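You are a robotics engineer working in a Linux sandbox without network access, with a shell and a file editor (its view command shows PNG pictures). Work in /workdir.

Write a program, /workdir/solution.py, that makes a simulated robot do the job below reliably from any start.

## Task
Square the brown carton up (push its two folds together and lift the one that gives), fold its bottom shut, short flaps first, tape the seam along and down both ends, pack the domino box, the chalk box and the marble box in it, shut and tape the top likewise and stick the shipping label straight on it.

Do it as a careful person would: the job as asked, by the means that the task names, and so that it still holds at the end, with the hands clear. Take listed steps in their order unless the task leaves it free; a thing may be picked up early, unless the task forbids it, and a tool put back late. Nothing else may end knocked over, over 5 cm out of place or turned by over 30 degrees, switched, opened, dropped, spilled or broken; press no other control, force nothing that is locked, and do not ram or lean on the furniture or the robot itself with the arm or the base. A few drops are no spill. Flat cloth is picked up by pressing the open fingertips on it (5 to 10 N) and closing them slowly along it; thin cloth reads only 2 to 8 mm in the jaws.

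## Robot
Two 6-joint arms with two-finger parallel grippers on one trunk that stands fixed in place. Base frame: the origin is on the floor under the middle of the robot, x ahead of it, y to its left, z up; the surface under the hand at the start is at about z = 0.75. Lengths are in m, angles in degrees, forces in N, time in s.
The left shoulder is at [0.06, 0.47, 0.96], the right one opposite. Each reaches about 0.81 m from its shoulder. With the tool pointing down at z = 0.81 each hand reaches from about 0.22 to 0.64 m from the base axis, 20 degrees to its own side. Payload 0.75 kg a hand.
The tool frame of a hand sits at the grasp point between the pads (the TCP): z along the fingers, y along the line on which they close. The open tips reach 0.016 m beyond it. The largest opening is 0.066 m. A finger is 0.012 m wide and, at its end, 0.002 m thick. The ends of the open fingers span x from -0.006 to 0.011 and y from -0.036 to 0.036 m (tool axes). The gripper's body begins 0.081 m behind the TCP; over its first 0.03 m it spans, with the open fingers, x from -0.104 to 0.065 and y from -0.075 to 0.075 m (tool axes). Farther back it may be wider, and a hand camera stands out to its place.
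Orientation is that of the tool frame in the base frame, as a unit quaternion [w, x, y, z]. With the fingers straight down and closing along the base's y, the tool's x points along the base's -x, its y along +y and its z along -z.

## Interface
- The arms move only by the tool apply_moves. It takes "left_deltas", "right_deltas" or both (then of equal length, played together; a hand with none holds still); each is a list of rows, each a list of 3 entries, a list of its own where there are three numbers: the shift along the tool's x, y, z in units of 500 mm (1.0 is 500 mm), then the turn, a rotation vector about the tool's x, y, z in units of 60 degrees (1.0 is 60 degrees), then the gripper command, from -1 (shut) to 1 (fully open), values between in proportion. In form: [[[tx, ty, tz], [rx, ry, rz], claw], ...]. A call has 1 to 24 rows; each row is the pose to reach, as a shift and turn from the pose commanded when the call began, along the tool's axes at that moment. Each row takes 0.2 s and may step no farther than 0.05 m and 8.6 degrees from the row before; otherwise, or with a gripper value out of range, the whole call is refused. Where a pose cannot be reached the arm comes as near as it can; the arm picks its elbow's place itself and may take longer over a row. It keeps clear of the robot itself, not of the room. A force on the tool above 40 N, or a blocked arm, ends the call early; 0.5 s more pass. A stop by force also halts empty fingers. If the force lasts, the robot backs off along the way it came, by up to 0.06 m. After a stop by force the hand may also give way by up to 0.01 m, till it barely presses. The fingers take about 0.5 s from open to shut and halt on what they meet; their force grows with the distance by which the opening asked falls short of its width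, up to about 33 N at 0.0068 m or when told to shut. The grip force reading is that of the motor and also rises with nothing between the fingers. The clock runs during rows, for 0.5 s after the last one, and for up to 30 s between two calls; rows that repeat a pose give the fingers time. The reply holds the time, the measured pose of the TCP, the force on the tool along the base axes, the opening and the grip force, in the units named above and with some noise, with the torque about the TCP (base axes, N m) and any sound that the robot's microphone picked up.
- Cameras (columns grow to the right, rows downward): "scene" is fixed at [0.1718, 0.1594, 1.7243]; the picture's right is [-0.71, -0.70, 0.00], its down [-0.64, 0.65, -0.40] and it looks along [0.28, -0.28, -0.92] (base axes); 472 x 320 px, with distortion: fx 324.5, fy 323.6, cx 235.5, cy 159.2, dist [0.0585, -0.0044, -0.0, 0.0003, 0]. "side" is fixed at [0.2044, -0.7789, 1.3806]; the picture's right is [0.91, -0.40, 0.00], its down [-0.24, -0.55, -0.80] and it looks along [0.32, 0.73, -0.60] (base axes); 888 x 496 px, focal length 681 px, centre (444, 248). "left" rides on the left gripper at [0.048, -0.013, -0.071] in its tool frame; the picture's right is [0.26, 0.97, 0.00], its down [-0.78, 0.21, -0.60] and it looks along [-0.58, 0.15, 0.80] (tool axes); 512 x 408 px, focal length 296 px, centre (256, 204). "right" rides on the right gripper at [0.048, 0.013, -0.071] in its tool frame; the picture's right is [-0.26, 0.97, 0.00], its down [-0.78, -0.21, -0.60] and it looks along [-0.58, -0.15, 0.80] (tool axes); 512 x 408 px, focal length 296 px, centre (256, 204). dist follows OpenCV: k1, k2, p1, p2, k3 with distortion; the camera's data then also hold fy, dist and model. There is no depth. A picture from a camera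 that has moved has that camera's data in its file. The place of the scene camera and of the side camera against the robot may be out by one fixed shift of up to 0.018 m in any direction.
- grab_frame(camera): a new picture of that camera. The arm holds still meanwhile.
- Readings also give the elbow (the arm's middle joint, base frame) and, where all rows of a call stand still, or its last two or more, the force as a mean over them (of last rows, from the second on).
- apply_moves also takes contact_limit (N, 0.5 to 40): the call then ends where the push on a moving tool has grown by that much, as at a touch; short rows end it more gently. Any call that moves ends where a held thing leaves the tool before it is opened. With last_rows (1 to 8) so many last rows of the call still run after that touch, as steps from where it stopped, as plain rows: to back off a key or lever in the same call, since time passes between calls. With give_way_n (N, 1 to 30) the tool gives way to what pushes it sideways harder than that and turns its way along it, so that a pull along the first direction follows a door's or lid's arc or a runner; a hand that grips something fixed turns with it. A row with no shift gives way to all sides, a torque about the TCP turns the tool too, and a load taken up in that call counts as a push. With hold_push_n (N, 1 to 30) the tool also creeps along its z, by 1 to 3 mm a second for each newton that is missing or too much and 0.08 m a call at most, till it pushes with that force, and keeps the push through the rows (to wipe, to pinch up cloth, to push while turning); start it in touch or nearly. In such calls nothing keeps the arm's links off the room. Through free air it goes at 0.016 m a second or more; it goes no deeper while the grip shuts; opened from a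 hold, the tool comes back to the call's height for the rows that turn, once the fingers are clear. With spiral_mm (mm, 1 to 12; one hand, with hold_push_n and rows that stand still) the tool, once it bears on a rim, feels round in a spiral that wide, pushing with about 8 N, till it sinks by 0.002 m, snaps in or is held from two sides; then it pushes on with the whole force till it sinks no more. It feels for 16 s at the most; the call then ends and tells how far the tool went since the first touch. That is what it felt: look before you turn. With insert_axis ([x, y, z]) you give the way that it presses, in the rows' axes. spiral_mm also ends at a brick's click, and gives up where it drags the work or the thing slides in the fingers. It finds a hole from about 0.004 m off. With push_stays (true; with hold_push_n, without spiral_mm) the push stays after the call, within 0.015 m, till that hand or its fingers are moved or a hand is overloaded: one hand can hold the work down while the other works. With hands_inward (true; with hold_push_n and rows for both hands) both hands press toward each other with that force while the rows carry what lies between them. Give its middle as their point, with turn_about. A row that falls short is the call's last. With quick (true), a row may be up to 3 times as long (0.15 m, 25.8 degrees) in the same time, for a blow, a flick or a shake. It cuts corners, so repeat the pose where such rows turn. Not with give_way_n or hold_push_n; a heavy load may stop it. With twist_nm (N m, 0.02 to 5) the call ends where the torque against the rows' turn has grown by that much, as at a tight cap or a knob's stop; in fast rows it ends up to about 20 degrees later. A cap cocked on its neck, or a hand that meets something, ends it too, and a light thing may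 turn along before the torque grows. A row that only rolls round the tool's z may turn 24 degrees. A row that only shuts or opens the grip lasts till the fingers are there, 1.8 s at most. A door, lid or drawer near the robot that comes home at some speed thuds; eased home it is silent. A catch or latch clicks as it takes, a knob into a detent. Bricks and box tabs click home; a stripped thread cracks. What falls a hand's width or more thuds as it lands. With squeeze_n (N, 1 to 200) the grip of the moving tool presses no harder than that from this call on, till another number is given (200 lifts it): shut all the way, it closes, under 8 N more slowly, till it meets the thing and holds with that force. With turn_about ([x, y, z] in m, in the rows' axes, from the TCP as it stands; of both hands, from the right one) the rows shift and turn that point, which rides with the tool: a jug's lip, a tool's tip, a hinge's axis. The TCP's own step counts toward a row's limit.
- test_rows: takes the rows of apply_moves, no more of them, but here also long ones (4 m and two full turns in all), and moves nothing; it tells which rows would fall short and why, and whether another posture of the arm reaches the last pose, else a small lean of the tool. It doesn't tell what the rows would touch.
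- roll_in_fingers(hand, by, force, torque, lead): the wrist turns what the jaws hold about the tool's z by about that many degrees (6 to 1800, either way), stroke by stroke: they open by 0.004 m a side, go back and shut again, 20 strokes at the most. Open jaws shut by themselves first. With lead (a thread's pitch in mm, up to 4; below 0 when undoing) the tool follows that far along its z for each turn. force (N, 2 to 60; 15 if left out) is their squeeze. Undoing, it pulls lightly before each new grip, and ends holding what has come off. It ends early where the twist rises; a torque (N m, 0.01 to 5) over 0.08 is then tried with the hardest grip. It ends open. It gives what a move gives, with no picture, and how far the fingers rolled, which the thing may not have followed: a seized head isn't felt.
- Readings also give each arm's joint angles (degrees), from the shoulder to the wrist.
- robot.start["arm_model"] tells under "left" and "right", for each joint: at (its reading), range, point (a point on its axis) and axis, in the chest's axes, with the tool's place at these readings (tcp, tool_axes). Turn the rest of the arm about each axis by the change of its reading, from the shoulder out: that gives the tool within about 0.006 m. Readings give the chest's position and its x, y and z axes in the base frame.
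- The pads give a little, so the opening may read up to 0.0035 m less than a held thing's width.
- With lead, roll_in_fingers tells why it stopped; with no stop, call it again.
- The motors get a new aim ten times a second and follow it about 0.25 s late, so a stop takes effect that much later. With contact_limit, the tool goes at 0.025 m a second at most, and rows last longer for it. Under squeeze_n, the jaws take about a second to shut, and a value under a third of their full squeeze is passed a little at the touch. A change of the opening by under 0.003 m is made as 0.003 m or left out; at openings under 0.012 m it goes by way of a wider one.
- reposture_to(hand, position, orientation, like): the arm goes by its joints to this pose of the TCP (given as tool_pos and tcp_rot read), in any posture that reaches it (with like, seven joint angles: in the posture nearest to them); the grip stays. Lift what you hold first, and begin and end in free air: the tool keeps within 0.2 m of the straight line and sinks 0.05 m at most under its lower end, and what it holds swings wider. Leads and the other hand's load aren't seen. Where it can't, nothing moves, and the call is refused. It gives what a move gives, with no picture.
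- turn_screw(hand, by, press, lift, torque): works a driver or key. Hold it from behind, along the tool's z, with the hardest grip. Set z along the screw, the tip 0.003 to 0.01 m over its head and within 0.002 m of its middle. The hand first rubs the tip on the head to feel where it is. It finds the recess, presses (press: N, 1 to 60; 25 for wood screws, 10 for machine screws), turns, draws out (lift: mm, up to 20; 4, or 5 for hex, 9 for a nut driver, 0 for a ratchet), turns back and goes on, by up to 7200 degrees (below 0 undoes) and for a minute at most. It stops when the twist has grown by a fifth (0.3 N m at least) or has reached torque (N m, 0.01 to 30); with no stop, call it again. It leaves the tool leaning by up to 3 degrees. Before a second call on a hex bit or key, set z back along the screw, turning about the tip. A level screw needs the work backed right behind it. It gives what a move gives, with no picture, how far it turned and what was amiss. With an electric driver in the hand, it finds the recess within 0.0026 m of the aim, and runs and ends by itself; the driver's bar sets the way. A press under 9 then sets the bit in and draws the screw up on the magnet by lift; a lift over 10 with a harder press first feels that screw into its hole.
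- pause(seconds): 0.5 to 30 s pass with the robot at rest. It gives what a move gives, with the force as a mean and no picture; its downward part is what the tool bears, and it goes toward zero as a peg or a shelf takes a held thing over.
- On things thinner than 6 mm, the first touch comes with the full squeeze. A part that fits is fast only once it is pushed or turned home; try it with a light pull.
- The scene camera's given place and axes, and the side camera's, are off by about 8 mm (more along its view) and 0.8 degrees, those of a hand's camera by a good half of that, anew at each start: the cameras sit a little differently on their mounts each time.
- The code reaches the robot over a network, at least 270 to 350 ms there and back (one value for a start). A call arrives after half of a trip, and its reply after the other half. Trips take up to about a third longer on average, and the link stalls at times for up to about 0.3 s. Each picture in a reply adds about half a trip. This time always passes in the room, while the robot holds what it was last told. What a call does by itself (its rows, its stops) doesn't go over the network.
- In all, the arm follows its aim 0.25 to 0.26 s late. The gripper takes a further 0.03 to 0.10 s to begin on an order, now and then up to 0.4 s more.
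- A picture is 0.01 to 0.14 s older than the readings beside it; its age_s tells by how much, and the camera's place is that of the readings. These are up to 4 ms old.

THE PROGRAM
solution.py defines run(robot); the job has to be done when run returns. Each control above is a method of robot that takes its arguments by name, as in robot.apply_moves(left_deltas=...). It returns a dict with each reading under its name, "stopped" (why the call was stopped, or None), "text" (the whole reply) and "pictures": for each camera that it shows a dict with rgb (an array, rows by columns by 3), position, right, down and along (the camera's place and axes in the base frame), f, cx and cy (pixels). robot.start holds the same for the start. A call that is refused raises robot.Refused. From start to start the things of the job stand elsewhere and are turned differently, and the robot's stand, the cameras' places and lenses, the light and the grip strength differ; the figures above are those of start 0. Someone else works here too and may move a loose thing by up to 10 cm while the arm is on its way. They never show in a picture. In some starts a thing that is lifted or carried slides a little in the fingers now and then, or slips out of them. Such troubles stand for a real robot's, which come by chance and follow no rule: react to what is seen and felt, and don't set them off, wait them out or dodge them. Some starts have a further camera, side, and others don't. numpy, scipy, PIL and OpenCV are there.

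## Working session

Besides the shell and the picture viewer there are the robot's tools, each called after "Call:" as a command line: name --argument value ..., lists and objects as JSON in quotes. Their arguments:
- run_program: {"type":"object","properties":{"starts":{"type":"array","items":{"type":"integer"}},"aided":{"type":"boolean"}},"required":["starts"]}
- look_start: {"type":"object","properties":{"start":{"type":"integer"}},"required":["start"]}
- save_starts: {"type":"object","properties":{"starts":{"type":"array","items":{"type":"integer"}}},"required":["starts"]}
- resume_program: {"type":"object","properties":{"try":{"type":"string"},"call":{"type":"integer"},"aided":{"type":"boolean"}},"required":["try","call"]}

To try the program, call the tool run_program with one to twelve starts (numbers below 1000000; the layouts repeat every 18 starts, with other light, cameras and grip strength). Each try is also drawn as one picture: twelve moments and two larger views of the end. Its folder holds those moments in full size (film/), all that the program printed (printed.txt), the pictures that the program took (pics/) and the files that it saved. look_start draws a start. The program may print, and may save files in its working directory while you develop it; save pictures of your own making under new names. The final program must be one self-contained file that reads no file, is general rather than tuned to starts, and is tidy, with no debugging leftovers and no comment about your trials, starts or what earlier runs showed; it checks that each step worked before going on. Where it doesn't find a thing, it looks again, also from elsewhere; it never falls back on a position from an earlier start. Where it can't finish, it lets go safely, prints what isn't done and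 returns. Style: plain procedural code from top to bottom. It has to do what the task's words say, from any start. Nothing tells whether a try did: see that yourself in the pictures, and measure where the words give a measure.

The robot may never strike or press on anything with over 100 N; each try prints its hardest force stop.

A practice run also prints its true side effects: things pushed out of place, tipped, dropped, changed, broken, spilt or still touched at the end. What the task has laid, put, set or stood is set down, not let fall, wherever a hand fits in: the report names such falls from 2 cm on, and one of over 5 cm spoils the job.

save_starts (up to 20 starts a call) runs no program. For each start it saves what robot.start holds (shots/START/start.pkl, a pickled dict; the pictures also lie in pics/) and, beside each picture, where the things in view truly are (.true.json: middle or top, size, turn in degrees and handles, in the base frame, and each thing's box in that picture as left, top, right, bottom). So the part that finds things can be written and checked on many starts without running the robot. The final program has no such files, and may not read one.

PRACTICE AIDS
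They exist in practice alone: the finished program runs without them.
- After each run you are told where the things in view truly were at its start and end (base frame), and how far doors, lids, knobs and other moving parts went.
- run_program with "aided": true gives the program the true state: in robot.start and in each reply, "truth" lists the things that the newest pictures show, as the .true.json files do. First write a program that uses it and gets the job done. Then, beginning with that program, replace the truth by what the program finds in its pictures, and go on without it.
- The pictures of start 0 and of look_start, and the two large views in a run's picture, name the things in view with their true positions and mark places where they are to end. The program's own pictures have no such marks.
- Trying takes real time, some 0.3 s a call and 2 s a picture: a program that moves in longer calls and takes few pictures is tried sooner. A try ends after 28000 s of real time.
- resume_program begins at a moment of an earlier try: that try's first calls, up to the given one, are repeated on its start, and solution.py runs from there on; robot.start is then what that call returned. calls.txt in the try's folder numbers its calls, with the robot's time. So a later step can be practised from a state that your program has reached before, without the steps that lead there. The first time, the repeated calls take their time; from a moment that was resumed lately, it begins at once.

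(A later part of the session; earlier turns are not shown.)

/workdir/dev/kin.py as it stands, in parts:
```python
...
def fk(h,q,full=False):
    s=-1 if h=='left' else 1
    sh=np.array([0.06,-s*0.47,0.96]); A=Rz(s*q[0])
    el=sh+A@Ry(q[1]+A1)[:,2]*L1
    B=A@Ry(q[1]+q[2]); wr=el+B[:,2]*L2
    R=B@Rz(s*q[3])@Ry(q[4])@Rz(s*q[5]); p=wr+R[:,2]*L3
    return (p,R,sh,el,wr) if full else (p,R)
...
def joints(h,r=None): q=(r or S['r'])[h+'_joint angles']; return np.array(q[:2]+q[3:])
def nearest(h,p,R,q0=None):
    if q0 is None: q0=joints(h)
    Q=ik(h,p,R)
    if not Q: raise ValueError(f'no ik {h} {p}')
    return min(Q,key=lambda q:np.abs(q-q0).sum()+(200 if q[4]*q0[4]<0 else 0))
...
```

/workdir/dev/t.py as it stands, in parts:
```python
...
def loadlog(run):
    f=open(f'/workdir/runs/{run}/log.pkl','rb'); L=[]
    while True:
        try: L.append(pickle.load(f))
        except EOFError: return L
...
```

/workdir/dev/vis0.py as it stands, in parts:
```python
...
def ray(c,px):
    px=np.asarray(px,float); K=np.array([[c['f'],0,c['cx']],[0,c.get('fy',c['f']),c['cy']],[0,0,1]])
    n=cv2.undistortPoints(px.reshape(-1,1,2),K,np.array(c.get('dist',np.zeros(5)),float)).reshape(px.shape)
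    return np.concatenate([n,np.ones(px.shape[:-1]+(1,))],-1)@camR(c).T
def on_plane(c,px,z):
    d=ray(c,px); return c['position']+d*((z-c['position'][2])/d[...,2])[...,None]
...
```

```bash
cd /workdir; cat dev/lib0.py; cat dev/kin.py; cat dev/vis0.py; cat dev/t.py; cat dev/mont.py
```

```text
import numpy as np, cv2, pickle, os
from scipy.spatial.transform import Rotation as Rot, Slerp
np.set_printoptions(precision=4, suppress=True, linewidth=160)
S={'n':0,'T':{}}
LOG=[]
def quat2R(q): return Rot.from_quat([q[1],q[2],q[3],q[0]]).as_matrix()
def R2quat(R):
    q=Rot.from_matrix(R).as_quat(); return [float(q[3]),float(q[0]),float(q[1]),float(q[2])]
def unit(v): v=np.asarray(v,float); return v/np.linalg.norm(v)
def rot(axis,deg): return Rot.from_rotvec(unit(axis)*np.radians(deg)).as_matrix()
def frame(z,y):
    z=unit(z); y=unit(np.asarray(y,float)-z*np.dot(y,z)); return np.column_stack([np.cross(y,z),y,z])
def framex(z,x):
    z=unit(z); x=unit(np.asarray(x,float)-z*np.dot(x,z)); return np.column_stack([x,np.cross(z,x),z])
DOWN=frame([0,0,-1],[0,1,0]); X,Y,Z=np.eye(3)
def sind(a): return np.sin(np.radians(a))
def cosd(a): return np.cos(np.radians(a))
ROB=[None]
def init(robot,resume=None):
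    ROB[0]=robot
    if resume:
        S.update(pickle.load(open(f'/workdir/runs/{resume[0]}/state_{resume[1]}.pkl','rb'))); return
    S['r']=robot.start; S['model']=robot.start['arm_model']
    for t in robot.start.get('truth') or []: S['T'][t['name']]=t
    for h in('left','right'):
        S[h]=[np.array(robot.start[h+'_tool_pos']),quat2R(robot.start[h+'_tcp_rot']),1.0]
def mark(name):
    print('MARK',name,'call',S['n']); pickle.dump(S,open(f'state_{name}.pkl','wb'))
def call(name,**kw):
    r=getattr(ROB[0],name)(**kw); S['n']+=1
    for t in r.get('truth') or []: S['T'][t['name']]=t
    if 'time' in r: S['r']=r
    return r
def log(r,name):
    LOG.append(dict(n=S['n'],name=name,cmd={h:list(S[h]) for h in('left','right')},read={k:v for k,v in S['r'].items() if k not in('pictures','truth')},truth=r.get('truth'),pictures=r.get('pictures') if name=='grab' else None))
    pickle.dump(LOG[-1],open('log.pkl','ab'))
def meas(h): r=S['r']; return np.array(r[h+'_tool_pos']),quat2R(r[h+'_tcp_rot'])
def show(tag='',hands='lr'):
    r=S['r']
    for h in('left','right'):
        if h[0] not in hands: continue
        p,R=meas(h)
        print(S['n'],tag,h[0],p,'err',np.round((p-S[h][0])*1000,1),np.round(np.degrees(Rot.from_matrix(R@S[h][1].T).as_rotvec()),1),'F',r[h+'_wrist_force'],'gap',r[h+'_finger_gap'],r['stopped'] or '')
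def carton():
    T={t['name']:t for t in S['r'].get('truth') or []}
    s=' '.join(''.join(w[:2] for w in n.split()[2:])+'=%.0f'%t['now'] for n,t in sorted(T.items()) if 'now' in t)
    c=T.get('brown carton'); print('    carton',(c['centre'],c['yaw'],c['tilt']) if c else None,s)
def move(left=None,right=None,step=0.04,astep=8,hold=0,**kw):
    T={h:t for h,t in(('left',left),('right',right)) if t is not None}
    n=1
    for h,t in T.items():
        n=max(n,int(np.ceil(np.linalg.norm(np.array(t[0])-S[h][0])/step)),int(np.ceil(np.degrees(Rot.from_matrix(S[h][1].T@t[1]).magnitude())/astep)))
    path={}
    for h,t in T.items():
        p0,R0,g0=S[h]; rv=Rot.from_matrix(R0.T@t[1]).as_rotvec(); g=t[2] if len(t)>2 else g0
        path[h]=[(p0+(np.array(t[0])-p0)*min(1,i/n),R0@Rot.from_rotvec(rv*min(1,i/n)).as_matrix(),g) for i in range(1,n+1+hold)]
    return play(path,**kw)
def play(path,**kw):
    n=len(next(iter(path.values())))
    for k in range(0,n,24):
        a={}
        for h,P in path.items():
            p0,R0,_=S[h]
            a[h+'_deltas']=[[list(map(float,R0.T@(p-p0)/0.5)),list(map(float,np.degrees(Rot.from_matrix(R0.T@R).as_rotvec())/60)),float(g)] for p,R,g in P[k:k+24]]
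        r=call('apply_moves',**a,**kw)
        for h,P in path.items(): S[h]=list(P[k:k+24][-1])
        log(r,'move')
        extra=[l for l in r['text'].split('\n') if not l.startswith(('time','left_','right_','chest','left joints','right joints'))]
        if extra: print('   >>',extra)
        if r['stopped']:
            for h in path: S[h][:2]=meas(h)
            break
    return S['r']
def grab(c):
    r=call('grab_frame',camera=c); log(r,'grab'); return r['pictures'][c]
def shift(h,d,**kw): return move(**{h:(S[h][0]+np.array(d,float),S[h][1])},**kw)
def grip(h,g,hold=3,**kw): return move(**{h:(S[h][0],S[h][1],g)},hold=hold,**kw)
LIM=np.array([[-175,175],[-104,70],[2,178],[-175,175],[-105,126],[-175,175]],float)
L1,L2,L3,A1=0.30594,0.3,0.1997,11.31
def Rz(a): c,s=cosd(a),sind(a); return np.array([[c,-s,0],[s,c,0],[0,0,1.]])
def Ry(a): c,s=cosd(a),sind(a); return np.array([[c,0,s],[0,1.,0],[-s,0,c]])
def fk(h,q,full=False):
    s=-1 if h=='left' else 1
    sh=np.array([0.06,-s*0.47,0.96]); A=Rz(s*q[0])
    el=sh+A@Ry(q[1]+A1)[:,2]*L1
    B=A@Ry(q[1]+q[2]); wr=el+B[:,2]*L2
    R=B@Rz(s*q[3])@Ry(q[4])@Rz(s*q[5]); p=wr+R[:,2]*L3
    return (p,R,sh,el,wr) if full else (p,R)
def wrap(a): return (a+180)%360-180
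def ik(h,p,R):
    s=-1 if h=='left' else 1
    d=np.array(p)-R[:,2]*L3-np.array([0.06,-s*0.47,0.96]); D=np.linalg.norm(d)
    if D>L1+L2-0.002: return []
    az=np.degrees(np.arctan2(d[1],d[0])); a=np.degrees(np.arctan2(np.hypot(d[0],d[1]),d[2]))
    b=np.degrees(np.arccos((L1**2+D*D-L2**2)/(2*L1*D))); c=np.degrees(np.arccos((L2**2+D*D-L1**2)/(2*L2*D)))
    q2=a-b-A1; q3=a+c-q2
    W=(Rz(az)@Ry(a+c)).T@R; out=[]
    for f in(1,-1):
        q5=f*np.degrees(np.arccos(np.clip(W[2,2],-1,1)))
        q4=np.degrees(np.arctan2(f*W[1,2],f*W[0,2])); q6=np.degrees(np.arctan2(f*W[2,1],-f*W[2,0]))
        q=np.array([s*az,q2,q3,s*q4,q5,s*q6])
        if (q>=LIM[:,0]).all() and (q<=LIM[:,1]).all(): out.append(q)
    return out
def joints(h,r=None): q=(r or S['r'])[h+'_joint angles']; return np.array(q[:2]+q[3:])
def nearest(h,p,R,q0=None):
    if q0 is None: q0=joints(h)
    Q=ik(h,p,R)
    if not Q: raise ValueError(f'no ik {h} {p}')
    return min(Q,key=lambda q:np.abs(q-q0).sum()+(200 if q[4]*q0[4]<0 else 0))
def go(left=None,right=None,step=0.045,astep=8,**kw):
    T={h:t for h,t in(('left',left),('right',right)) if t is not None}; seg={}; n=1
    for h,t in T.items():
        q0=nearest(h,*S[h][:2]); q1=nearest(h,t[0],t[1],q0); seg[h]=(q0,q1)
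        P=[fk(h,q0+(q1-q0)*s) for s in np.linspace(0,1,21)]
        n=max(n,int(np.ceil(20*max(max(np.linalg.norm(a[0]-b[0])/step,np.degrees(Rot.from_matrix(a[1].T@b[1]).magnitude())/astep) for a,b in zip(P,P[1:])))))
    return play({h:[(*fk(h,q0+(q1-q0)*i/n),T[h][2] if len(T[h])>2 else S[h][2]) for i in range(1,n+1)] for h,(q0,q1) in seg.items()},**kw)
def at(pt,R,off): return (np.array(pt)-R@np.array(off),R)
CAM={'left':(np.array([0.048,-0.013,-0.071]),np.array([[0.26,0.97,0],[-0.78,0.21,-0.6],[-0.58,0.15,0.8]]).T),'right':(np.array([0.048,0.013,-0.071]),np.array([[-0.26,0.97,0],[-0.78,-0.21,-0.6],[-0.58,-0.15,0.8]]).T)}
for h in CAM: CAM[h]=(CAM[h][0],Rot.from_matrix(CAM[h][1]).as_matrix())
def view(h,eye,target,down):
    Rc=frame(np.array(target)-np.array(eye),down); R=Rc@CAM[h][1].T
    return np.array(eye)-R@CAM[h][0],R
def camR(c): return np.column_stack([c['right'],c['down'],c['along']])
def project(c,P):
    q=(np.asarray(P,float)-c['position'])@camR(c); x=q[...,0]/q[...,2]; y=q[...,1]/q[...,2]
    if 'dist' in c:
        k=c['dist']; r2=x*x+y*y; s=1+k[0]*r2+k[1]*r2*r2+k[4]*r2**3
        x,y=x*s+2*k[2]*x*y+k[3]*(r2+2*x*x),y*s+k[2]*(r2+2*y*y)+2*k[3]*x*y
    return np.stack([c['cx']+c['f']*x,c['cy']+c.get('fy',c['f'])*y],-1)
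def ray(c,px):
    px=np.asarray(px,float); K=np.array([[c['f'],0,c['cx']],[0,c.get('fy',c['f']),c['cy']],[0,0,1]])
    n=cv2.undistortPoints(px.reshape(-1,1,2),K,np.array(c.get('dist',np.zeros(5)),float)).reshape(px.shape)
    return np.concatenate([n,np.ones(px.shape[:-1]+(1,))],-1)@camR(c).T
def on_plane(c,px,z):
    d=ray(c,px); return c['position']+d*((z-c['position'][2])/d[...,2])[...,None]
def rectify(c,O,a,b,na,nb,res):
    i,j=np.meshgrid(np.arange(na),np.arange(nb))
    P=O+i[...,None]*res*np.array(a)+j[...,None]*res*np.array(b); m=project(c,P).astype(np.float32)
    return cv2.remap(c['rgb'],m[...,0],m[...,1],cv2.INTER_CUBIC)
exec(open('/workdir/dev/lib0.py').read()); exec(open('/workdir/dev/kin.py').read())
def loadlog(run):
    f=open(f'/workdir/runs/{run}/log.pkl','rb'); L=[]
    while True:
        try: L.append(pickle.load(f))
        except EOFError: return L
exec(open('/workdir/dev/vis0.py').read())
import sys,cv2,numpy as np,glob,os
# usage: mont.py out cols scale files...
out,cols,sc=sys.argv[1],int(sys.argv[2]),float(sys.argv[3])
ims=[]
for f in sys.argv[4:]:
    im=cv2.imread(f); im=cv2.resize(im,None,fx=sc,fy=sc,interpolation=cv2.INTER_CUBIC if sc>1 else cv2.INTER_AREA)
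    cv2.putText(im,os.path.basename(f)[:-4],(3,14),0,0.5,(0,255,255),1); ims.append(im)
H=max(i.shape[0] for i in ims); W=max(i.shape[1] for i in ims)
rows=(len(ims)+cols-1)//cols
M=np.zeros((rows*H,cols*W,3),np.uint8)
for k,i in enumerate(ims): M[k//cols*H:k//cols*H+i.shape[0],k%cols*W:k%cols*W+i.shape[1]]=i
cv2.imwrite(out,M); print(M.shape)
```

```bash
cd /workdir; ls runs/008_start19/pics runs/008_start19/film; cat dev/e6.py; ls start0 start0/pics
```

```text
runs/008_start19/film:
00_0s.png
01_0s.png
02_5s.png
03_5s.png
04_11s.png
05_11s.png
06_17s.png
07_17s.png
08_24s.png
09_24s.png
10_28s.png
11_28s.png

runs/008_start19/pics:
000_left.json
000_left.png
000_right.json
000_right.png
000_scene.json
000_scene.png
000_side.json
000_side.png
011_right.json
011_right.png
013_side.json
013_side.png
016_right.json
016_right.png
020_right.json
020_right.png
021_left.json
021_left.png
022_side.json
022_side.png
def calib(robot):
    rng=np.random.default_rng(5); grab('scene')
    for k in range(18):
        T={}
        for h,s in(('left',1),('right',-1)):
            while True:
                eye=np.array([rng.uniform(0.2,0.48),s*rng.uniform(0.12,0.36)-0.03,rng.uniform(0.98,1.2)])
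                tg=np.array([rng.uniform(0.36,0.55),s*rng.uniform(-0.1,0.25),0.75]); az=rng.uniform(-70,70)
                p,R=view(h,eye,tg,[cosd(az),sind(az),0]); Q=[q for q in ik(h,p,R) if 20<q[4]<118 and abs(q[3])<120 and abs(q[5])<150 and q[2]<135]
                if Q and p[2]>0.9 and s*p[1]>0.09 and p[0]<0.5 and s*(p-R[:,2]*0.2)[1]>0.1: break
            T[h]=(p,R)
        go(**T); grab('left'); grab('right')
        if k%6==5: grab('scene')
def gun():
    T={t['name']:t for t in S['r']['truth']}
    if 'red tape gun' not in T: print('   no gun'); return
    g=T['red tape gun']; p,R=meas('right'); c=R.T@(g['centre']-p); hd=R.T@(g['handles'][0]-p); d=c-hd
    print('    gun',g['centre'],g['yaw'],g['tilt'],'in tool',np.round(c*1000),np.round(hd*1000),'outplane %.0f inplane %.0f'%(np.degrees(np.arctan2(d[0],d[2])),np.degrees(np.arcsin(d[1]/np.linalg.norm(d)))-10.3),'grip',S['r']['right_grasp_force'],[n for n in T if 'tape' in n and 'gun' not in n])
ROLLER=np.array([0,-0.0335,0.2465])
def gunR(n,t):
    a=-Z*cosd(n)+t*sind(n); b=-Z*sind(n)-t*cosd(n); return frame(a,b)
def expA(robot):
    G=np.array([0.358,-0.389,0.785]); a=np.array([cosd(10),sind(10),0]); b=np.cross(Z,a)
    P=G-a*0.105-b*0.017; R=framex(-Z*cosd(10)-a*sind(10),-a)
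    go(right=(P+Z*0.12,R),left=([0.40,0.15,0.9],framex(-Z-Y*0.6,Y))); move(right=(P+Z*0.04,R),step=0.02)
    move(right=(P-Z*0.004-X*0.003-Y*0.004,R),step=0.02); show('at','r')
    grip('right',-1,hold=4); show('grip','r'); gun(); mark('grip')
    N=G+a*0.15-b*0.017-Z*0.029
    for a0,a1 in((5,30),(35,55),(60,75)):
        play({'right':[(N+rot(b,k)@(P-N)+Z*0.008,R,-1) for k in range(a0,a1+1,5)]}); show(a1,'r'); gun()
    shift('right',Z*0.05); show('up','r'); gun(); grab('right'); grab('side'); mark('up')
    p=S['right'][0]
    move(right=(p,rot(b,-30)@R)); show('tilt','r'); gun()
    move(right=(p,rot(b,-55)@R)); show('tilt','r'); gun(); grab('right')
    go(right=(p,gunR(0,-Y))); show('vert','r'); gun(); mark('vert')
    go(right=at([0.36,-0.06,0.82],gunR(-45,-Y),ROLLER)); show('45','r'); gun(); grab('right'); grab('left'); grab('side'); mark('45')
def run(robot):
    init(robot)
    (expA if os.getcwd().endswith('start19') else calib)(robot)
start0:
pics

start0/pics:
000_left.json
000_left.png
000_right.json
000_right.png
000_scene.json
000_scene.png
000_side.json
000_side.png
```

View /workdir/start0/pics/000_side.png

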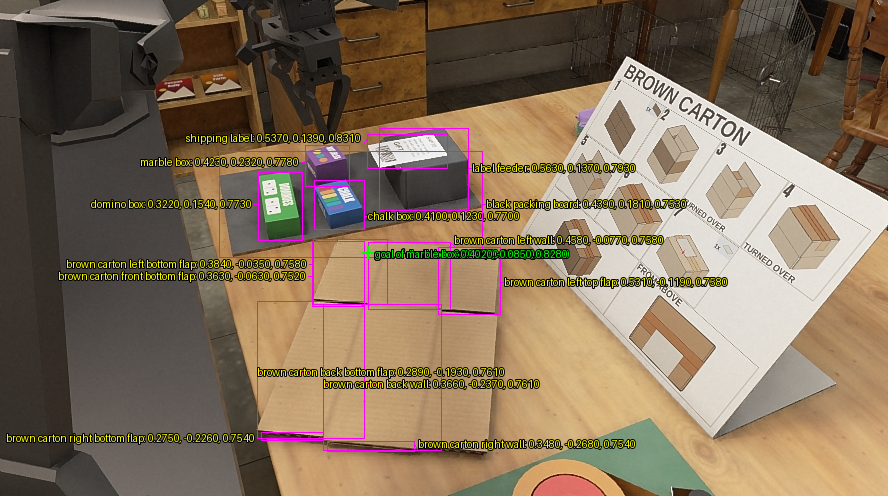

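```bash
cd /workdir; python dev/mont.py v/a.png 2 1 runs/008_start19/pics/{013_side,022_side,016_right,020_right,021_left}.png; cat runs/008_start19/printed.txt | cut -c1-220
```

```text
(1488, 1776, 3)
3 at r [ 0.2587 -0.4229  0.7859] err [4.2 5.1 4.9] [ 1.1 -0.7  0.3] F [1.0, 0.9, 3.4] gap 0.066 
4 grip r [ 0.2586 -0.4235  0.7848] err [4.1 4.5 3.8] [ 1.1 -0.9  0. ] F [2.0, -0.4, 6.9] gap 0.0219 
    gun [0.358, -0.39, 0.785] 10.0 0 in tool [-102.   16.  -16.] [-10.  -2.  -2.] outplane -99 inplane 1 grip 32.6 []
MARK grip call 4
5 30 r [ 0.2999 -0.4135  0.9061] err [ -5.6   2.  -10.5] [0.5 2.3 0.3] F [0.4, 1.2, -8.5] gap 0.0217 
    gun [0.391, -0.388, 0.85] 9.0 30 in tool [-104.    8.   35.] [-15.  -6.   5.] outplane -71 inplane -2 grip 33.0 []
6 55 r [ 0.3842 -0.4     0.9867] err [-3.8  1.  -2.8] [0.8 0.7 0.1] F [-6.5, -1.0, -5.7] gap 0.0217 
    gun [0.447, -0.384, 0.891] 2.0 57 in tool [-81.   3.  82.] [-15.  -5.  14.] outplane -44 inplane -5 grip 32.7 []
7 75 r [ 0.4667 -0.3852  1.0145] err [-4.6  1.1 -3.3] [0.7 0.8 0.1] F [-8.7, -0.8, -6.7] gap 0.0216 
    gun [0.525, -0.37, 0.915] -1.0 59 in tool [-77.   3.  87.] [-15.  -4.  15.] outplane -41 inplane -6 grip 32.9 []
8 up r [ 0.4681 -0.386   1.0637] err [-3.2  0.3 -4.1] [0.7 0.8 0.2] F [-9.1, -0.7, -7.3] gap 0.0216 
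    gun [0.526, -0.37, 0.964] -1.0 60 in tool [-77.   4.  87.] [-15.  -3.  15.] outplane -41 inplane -6 grip 33.1 []
MARK up call 10
11 tilt r [ 0.4733 -0.3866  1.0511] err [  2.   -0.3 -16.7] [0.5 3.2 0.1] F [8.7, 2.0, -1.5] gap 0.0217 
    gun [0.539, -0.365, 0.952] 4.0 58 in tool [-37.   8. 115.] [-11.  -2.  23.] outplane -15 inplane -4 grip 33.0 []
12 tilt r [ 0.4722 -0.3877  1.0516] err [  0.9  -1.4 -16.2] [0.1 3.  0.1] F [8.4, 1.6, -2.3] gap 0.0217 
    gun [0.54, -0.357, 0.951] 6.0 59 in tool [ 14.  17. 123.] [-5.  4. 31.] outplane 11 inplane -3 grip 33.4 []
14 vert r [ 0.4697 -0.3877  1.0651] err [-1.6 -1.4 -2.7] [0.7 0.1 0.5] F [-8.1, -1.6, -8.5] gap 0.0217 
    gun [0.458, -0.38, 0.944] -160.0 100 in tool [ 11.   6. 121.] [-5. -4. 28.] outplane 10 inplane -4 grip 33.4 []
MARK vert call 14
15 45 r [ 0.3718 -0.2264  1.0271] err [ 11.8 -15.8   9.1] [-1.7 -3.9  0.8] F [6.9, -11.2, 21.2] gap 0.0505 
    gun [0.361, -0.197, 0.909] 139.0 97 in tool [ 18. -59. 106.] [ -0. -18.  22.] outplane 13 inplane -36 grip 34.0 []
MARK 45 call 18
```

View /workdir/v/a.png

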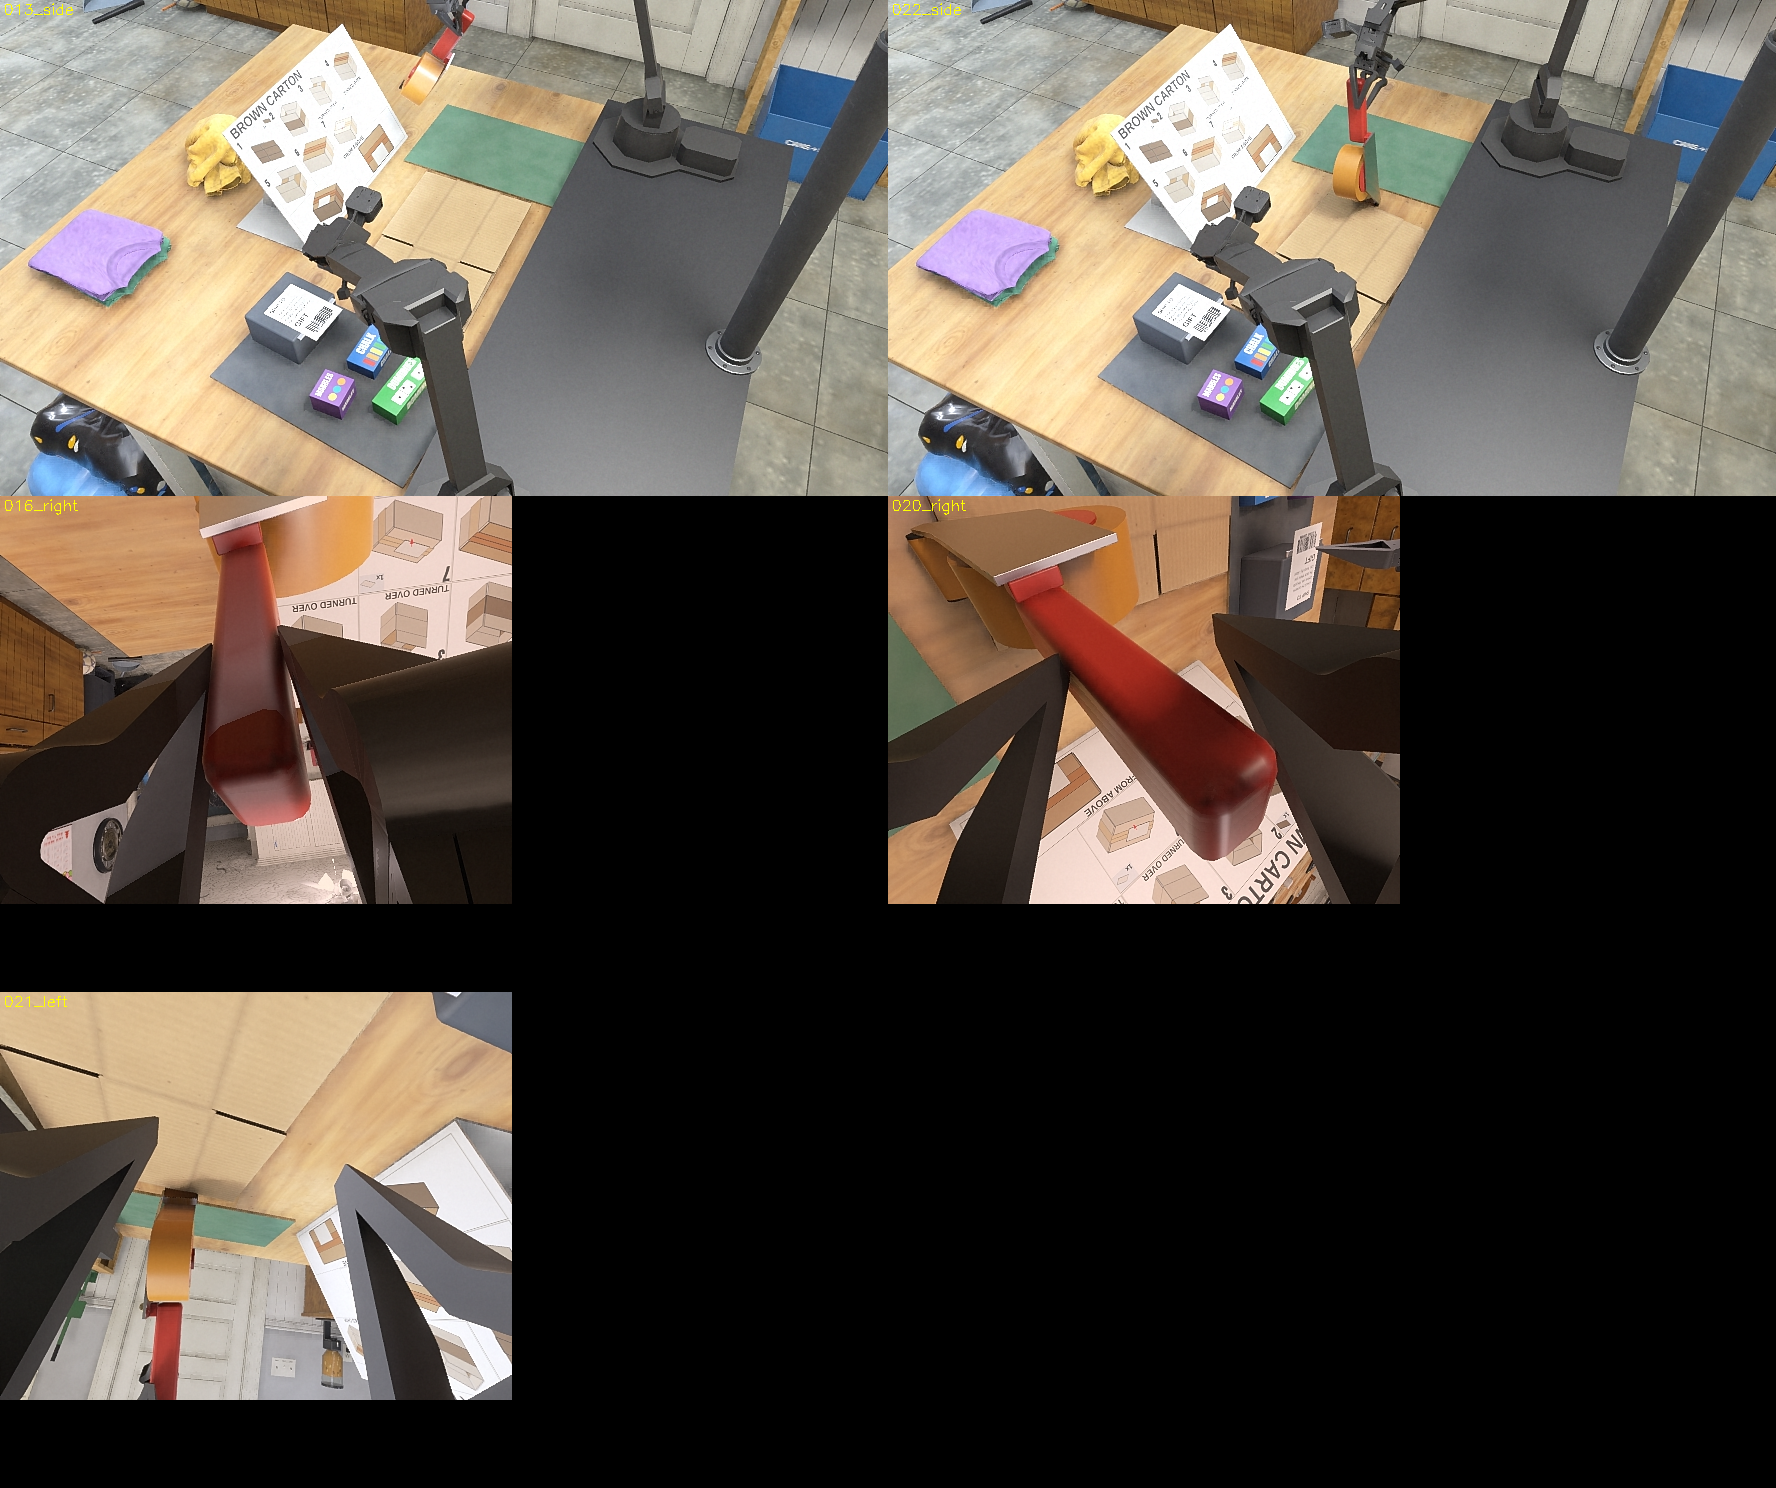

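```bash
cd /workdir; cat > /tmp/a.py <<'E'
exec(open('/workdir/dev/t.py').read())
L=loadlog('008_start19')
a=[l for l in L if l['n']==14][0]; b=[l for l in L if l['n']==15][0]
q0=nearest('right',*a['cmd']['right'][:2],joints('right',a['read'])); q1=nearest('right',*b['cmd']['right'][:2],q0)
print(q0,q1)
for s in np.linspace(0,1,11):
    p,R=fk('right',q0+(q1-q0)*s); print(round(s,1),p,p+R@np.array([0.02,-0.02,0.275]))
print(b['read']['text'])
print(pickle.load(open('shots/0/start.pkl','rb'))['arm_model']['right'])
E
python /tmp/a.py
```

```text
[11.5049 11.9599 72.9793  0.     95.0608 11.5049] [ 21.5006  -3.6024 113.8812  48.9232  60.7793  -0.1298]
0.0 [ 0.4713 -0.3863  1.0678] [ 0.4513 -0.4063  0.7928]
0.1 [ 0.4624 -0.3633  1.0585] [ 0.4423 -0.3602  0.7828]
0.2 [ 0.4524 -0.3409  1.0505] [ 0.4313 -0.3146  0.7761]
0.3 [ 0.4413 -0.3193  1.0437] [ 0.4188 -0.2699  0.7726]
0.4 [ 0.4297 -0.2988  1.038 ] [ 0.4054 -0.227   0.7722]
0.5 [ 0.4176 -0.2797  1.0334] [ 0.3919 -0.1862  0.7745]
0.6 [ 0.4055 -0.2621  1.0296] [ 0.3788 -0.1482  0.7792]
0.7 [ 0.3935 -0.2463  1.0264] [ 0.3667 -0.1132  0.7856]
0.8 [ 0.3818 -0.2324  1.0236] [ 0.3559 -0.0818  0.7933]
0.9 [ 0.3706 -0.2204  1.0209] [ 0.347  -0.054   0.8014]
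1.0 [ 0.36   -0.2106  1.018 ] [ 0.34   -0.0303  0.8094]
time: 26.1
left_tool_pos: [0.4008, 0.1506, 0.9007]
left_tcp_rot: [0.187, 0.683, 0.681, -0.186]
left_wrist_force: [-0.4, 1.1, 0.8]
left_torque: [0.02, 0.03, -0.01]
left_finger_gap: 0.066
left_grasp_force: 0.2
left_joint angles: [32.6, 17.6, 0.0, 103.5, 35.7, 47.1, -79.6]
left_elbow: [0.1839, 0.39, 1.228]
right_tool_pos: [0.3718, -0.2264, 1.0271]
right_tcp_rot: [0.029, -0.02, 0.929, 0.369]
right_wrist_force: [6.9, -11.2, 21.2]
right_torque: [-3.71, -0.32, 0.48]
right_finger_gap: 0.0505
right_grasp_force: 34.0
right_joint angles: [19.3, -4.4, 0.0, 112.1, 46.1, 61.8, -2.1]
right_elbow: [0.0941, -0.4579, 1.2638]
right joints allow a turn about the tool's z of: [170.0, -170.0]
chest position: [-0.0002, -0.0001, 0.9598]
chest axes: [[1.0, 0.0, 0.0002], [0.0, 1.0, 0.0001], [-0.0002, -0.0001, 1.0]]
{'at': [52.38, 19.37, 0.0, 67.37, 0.16, 94.03, 52.27], 'range': [[-175.0, 175.0], [-104.0, 70.0], [0.0, 0.0], [2.0, 178.0], [-175.0, 175.0], [-105.0, 126.0], [-175.0, 175.0]], 'point': [[0.06, -0.47, -0.048], [0.06, -0.47, 0.0], [0.06, -0.47, 0.0], [0.155, -0.3467, 0.2633], [0.2769, -0.1886, 0.2747], [0.3379, -0.1095, 0.2804], [0.3368, -0.1104, 0.1757]], 'axis': [[0.0, 0.0, 1.0], [-0.792, 0.6105, 0.0], [0.0, 0.0, 0.0], [-0.792, 0.6105, 0.0], [0.6095, 0.7907, 0.057], [-0.7921, 0.6104, 0.0027], [-0.0102, -0.0088, -0.9999]], 'slides': [False, False, False, False, False, False, False], 'tcp': [0.3359, -0.1113, 0.0807], 'tool_axes': [[-1.0, -0.0012, 0.0095], [-0.0013, 1.0, -0.0088], [-0.0094, -0.0088, -0.9999]]}
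```

```bash
cd /workdir; cat > /tmp/a.py <<'E'
exec(open('/workdir/dev/t.py').read())
L=loadlog('008_start1')
G=[l for l in L if l['name']=='grab']
l=G[1]; print(l['pictures'].keys()); c=list(l['pictures'].values())[0]; print({k:v for k,v in c.items() if k!='rgb'})
for t in l['truth']: print(t)
E
python /tmp/a.py | cut -c1-400; head -c 1200 shots/1/pics/000_left.true.json
```

```text
dict_keys(['left'])
{'position': array([0.4238, 0.284 , 1.0952]), 'right': array([ 0.204 ,  0.6763, -0.7078]), 'down': array([ 0.9788, -0.1517,  0.1371]), 'along': array([-0.0146, -0.7208, -0.693 ]), 'f': 296.5, 'cx': 256.0, 'cy': 204.0, 'age_s': 0.032}
{'name': 'brown carton', 'centre': [0.362, -0.008, 0.752], 'size': [0.22, 0.101, 0.004], 'yaw': -90.0, 'tilt': 0, 'foot_top_z': [0.75, 0.753]}
{'name': 'domino box', 'centre': [0.273, 0.247, 0.773], 'size': [0.14, 0.05, 0.034], 'yaw': -98.0, 'tilt': 0, 'foot_top_z': [0.756, 0.79]}
{'name': 'brown carton inside', 'top': [0.317, -0.008, 0.828], 'size': [0.208, 0.138], 'yaw': -90.0}
{'name': 'chalk box', 'centre': [0.361, 0.214, 0.77], 'size': [0.09, 0.054, 0.028], 'yaw': -91.0, 'tilt': 0, 'foot_top_z': [0.756, 0.784]}
{'name': 'marble box', 'centre': [0.375, 0.323, 0.778], 'size': [0.055, 0.055, 0.045], 'yaw': -87.0, 'tilt': 0, 'foot_top_z': [0.756, 0.801]}
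{'name': 'shipping label', 'centre': [0.487, 0.228, 0.831], 'size': [0.076, 0.114, 0.0], 'yaw': -95.0, 'tilt': 0, 'foot_top_z': [0.83, 0.832]}
{'name': 'brown carton back wall', 'centre': [0.363, -0.158, 0.761], 'moves': 'turns', 'axis': [-1.0, -0.01, 0.0], 'pivot': [0.363, -0.268, 0.759], 'now': 178.0, 'shut_open': [90.0, 0.0]}
{'name': 'brown carton right wall', 'centre': [0.363, -0.193, 0.754], 'moves': 'turns', 'axis': [-1.0, -0.01, 0.0], 'pivot': [0.363, -0.118, 0.753], 'now': 2.0, 'shut_open': [90.0, 0.0]}
{'name': 'brown carton back top flap', 'centre': [0.452, -0.157, 0.761], 'handles': [[0.481, -0.157, 0.761]], 'moves': 'turns', 'axis': [-0.01, 1.0, 0.0], 'pivot': [0.413, -0.158, 0.761], 'now': 0.0, 'shut_open': [90.0, 0.0]}
{'name': 'brown carton back bottom flap', 'centre': [0.274, -0.158, 0.761], 'handles': [[0.244, -0.194, 0.761]], 'moves': 'turns', 'axis': [0.01, -1.0, 0.0], 'pivot': [0.312, -0.158, 0.761], 'now': 0.0, 'shut_open': [90.0, 0.0]}
{'name': 'brown carton right top flap', 'centre': [0.448, -0.193, 0.754], 'handles': [[0.478, -0.192, 0.754]], 'moves': 'turns', 'axis': [0.01, -1.0, 0.03], 'pivot': [0.41, -0.193, 0.754], 'now': -0.0, 'shut_open': [90.0, 0.0]}
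{'name': 'brown carton right bottom flap', 'centre': [0.278, -0.194, 0.754], 'handles': [[0.248, -0.17, 0.754]], 'moves': 'turns', 'axis': [-0.01, 1.0, -0.03], 'pivot': [0.316, -0.193, 0.754], 'now': -0.0, 'shut_open': [90.0, 0.0]}
{'name': 'brown carton front top flap', 'centre': [0.451, -0.008, 0.752], 'handles': [[0.481, -0.007, 0.752]], 'moves': 'turns', 'axis': [0.01, -1.0, 0.0], 'pivot': [0.413, -0.008, 0.752], 'now': 0.0, 'shut_open': [90.0, 0.0]}
{'name': 'brown carton front bottom flap', 'centre': [0.273, -0.009, 0.752], 'handles': [[0.243, 0.027, 0.752]], 'moves': 'turns', 'axis': [-0.01, 1.0, 0.0], 'pivot': [0.311, -0.008, 0.752], 'now': 0.0, 'shut_open': [90.0, 0.0]}
{'name': 'brown carton left wall', 'centre': [0.362, 0.027, 0.758], 'moves': 'turns', 'axis': [-1.0, -0.01, 0.0], 'pivot': [0.362, -0.048, 0.759], 'now': 2.0, 'shut_open': [90.0, 0.0]}
{'name': 'brown carton left top flap', 'centre': [0.447, 0.028, 0.758], 'handles': [[0.477, 0.028, 0.758]], 'moves': 'turns', 'axis': [-0.01, 1.0, -0.03], 'pivot': [0.409, 0.027, 0.758], 'now': 0.0, 'shut_open': [90.0, 0.0]}
{"time_s": 0.0, "things": [{"name": "domino box", "centre": [0.273, 0.247, 0.773], "size": [0.14, 0.05, 0.034], "yaw": -98.0, "tilt": 0, "foot_top_z": [0.756, 0.79]}, {"name": "brown carton inside", "top": [0.317, -0.008, 0.828], "size": [0.208, 0.138], "yaw": -90.0}, {"name": "chalk box", "centre": [0.361, 0.214, 0.77], "size": [0.09, 0.054, 0.028], "yaw": -91.0, "tilt": 0, "foot_top_z": [0.756, 0.784], "box": [43, 0, 151, 29]}, {"name": "marble box", "centre": [0.375, 0.323, 0.778], "size": [0.055, 0.055, 0.045], "yaw": -87.0, "tilt": 0, "foot_top_z": [0.756, 0.801], "box": [182, 0, 260, 79]}, {"name": "shipping label", "centre": [0.487, 0.228, 0.831], "size": [0.076, 0.114, 0.0], "yaw": -95.0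, "tilt": 0, "foot_top_z": [0.83, 0.832], "box": [32, 72, 137, 213]}, {"name": "brown carton left wall", "centre": [0.362, 0.027, 0.758], "moves": "turns", "axis": [-1.0, -0.01, 0.0], "pivot": [0.362, -0.048, 0.759], "now": 2.0, "shut_open": [90.0, 0.0]}, {"name": "brown carton front bottom flap", "centre": [0.273, -0.009, 0.752], "handles": [[0.243, 0.027, 0.752]], "moves": "turns", "axis": [-0.01, 1.0, 0.0], "pivot": [0.311, -0.008, 0.752], "now": 0.0, "shut_open": [90.0, 0.0]}, {"name": "
```

```bash
cd /workdir; cat > dev/ba1.py <<'E'
exec(open('/workdir/dev/t.py').read())
import sys
from scipy.optimize import least_squares
from scipy.sparse import lil_matrix
run=sys.argv[1]
L=loadlog(run); C=[]
for l in L:
    if l['name']=='grab':
        (n,c),=l['pictures'].items()
        if n!='scene': C.append(dict(c,hand=n,q=joints(n,l['read']),read=l['read'],cmd=l['cmd'][n]))
sift=cv2.SIFT_create(3000,contrastThreshold=0.012)
for c in C:
    g=cv2.cvtColor(c['rgb'],cv2.COLOR_RGB2GRAY)
    k,d=sift.detectAndCompute(g,None); c['kp']=np.array([x.pt for x in k]); c['d']=d
    c['P']=on_plane(c,c['kp'],0.76); ok=(ray(c,c['kp'])[:,2]<-0.2)&(c['P'][:,0]>0.2)&(c['P'][:,0]<1.0)&(abs(c['P'][:,1])<0.6)
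    c['kp']=c['kp'][ok]; c['d']=c['d'][ok]; c['P']=c['P'][ok]
bf=cv2.BFMatcher(); par={}
def find(a):
    while par.setdefault(a,a)!=a: par[a]=par[par[a]]; a=par[a]
    return a
npair=0
for i,a in enumerate(C):
    for j in range(i):
        b=C[j]; m=[x[0] for x in bf.knnMatch(a['d'],b['d'],k=2) if x[0].distance<0.75*x[1].distance]
        m=[x for x in m if np.linalg.norm(a['P'][x.queryIdx]-b['P'][x.trainIdx])<0.13 and np.linalg.norm(a['kp'][x.queryIdx]-b['kp'][x.trainIdx])>4]
        if len(m)<15: continue
        pa=a['kp'][[x.queryIdx for x in m]]; pb=b['kp'][[x.trainIdx for x in m]]
        na=(pa-[a['cx'],a['cy']])/a['f']; nb=(pb-[b['cx'],b['cy']])/b['f']
        E,inl=cv2.findEssentialMat(na,nb,np.eye(3),cv2.RANSAC,0.999,1.0/296)
        if inl is None or inl.sum()<15: continue
        npair+=1
        for x,ok in zip(m,inl.ravel()):
            if ok: par[find((i,x.queryIdx))]=find((j,x.trainIdx))
tr={}
for a in list(par): tr.setdefault(find(a),[]).append(a)
tr=[t for t in tr.values() if len(t)>=3 and len({a[0] for a in t})==len(t)]
print('pairs',npair,'tracks',len(tr))
ci=np.array([a[0] for t in tr for a in t]); pi=np.array([k for k,t in enumerate(tr) for a in t]); uv=np.array([C[a[0]]['kp'][a[1]] for t in tr for a in t])
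print(np.bincount(ci,minlength=len(C)))
P0=np.array([np.median([C[a[0]]['P'][a[1]] for a in t],0) for t in tr])
for c in C:
    for k in('kp','d','P','rgb'): c.pop(k)
pickle.dump((C,ci,pi,uv,P0),open(f'/tmp/tracks_{run}.pkl','wb'))
E
time python dev/ba1.py 008_start1; python dev/ba1.py 008_start7
```

```text
pairs 244 tracks 904
[100  95 180  32  49 134  66 189 138 100 115 106 127  70  60  80 150 148  89 105 114 128 144 200  97 114 154 151  84  95 162  52  61 155 140 208]
pairs 277 tracks 814
[ 84  64 171   9  95 104  71 153 148  94 130  77 135  70  64  71 172 112 119  59 171  91 123 134 106  71 154  92 167  79 185  38  73 122 196 150]
real	0m7.297s
user	0m9.545s
sys	0m0.454s
```

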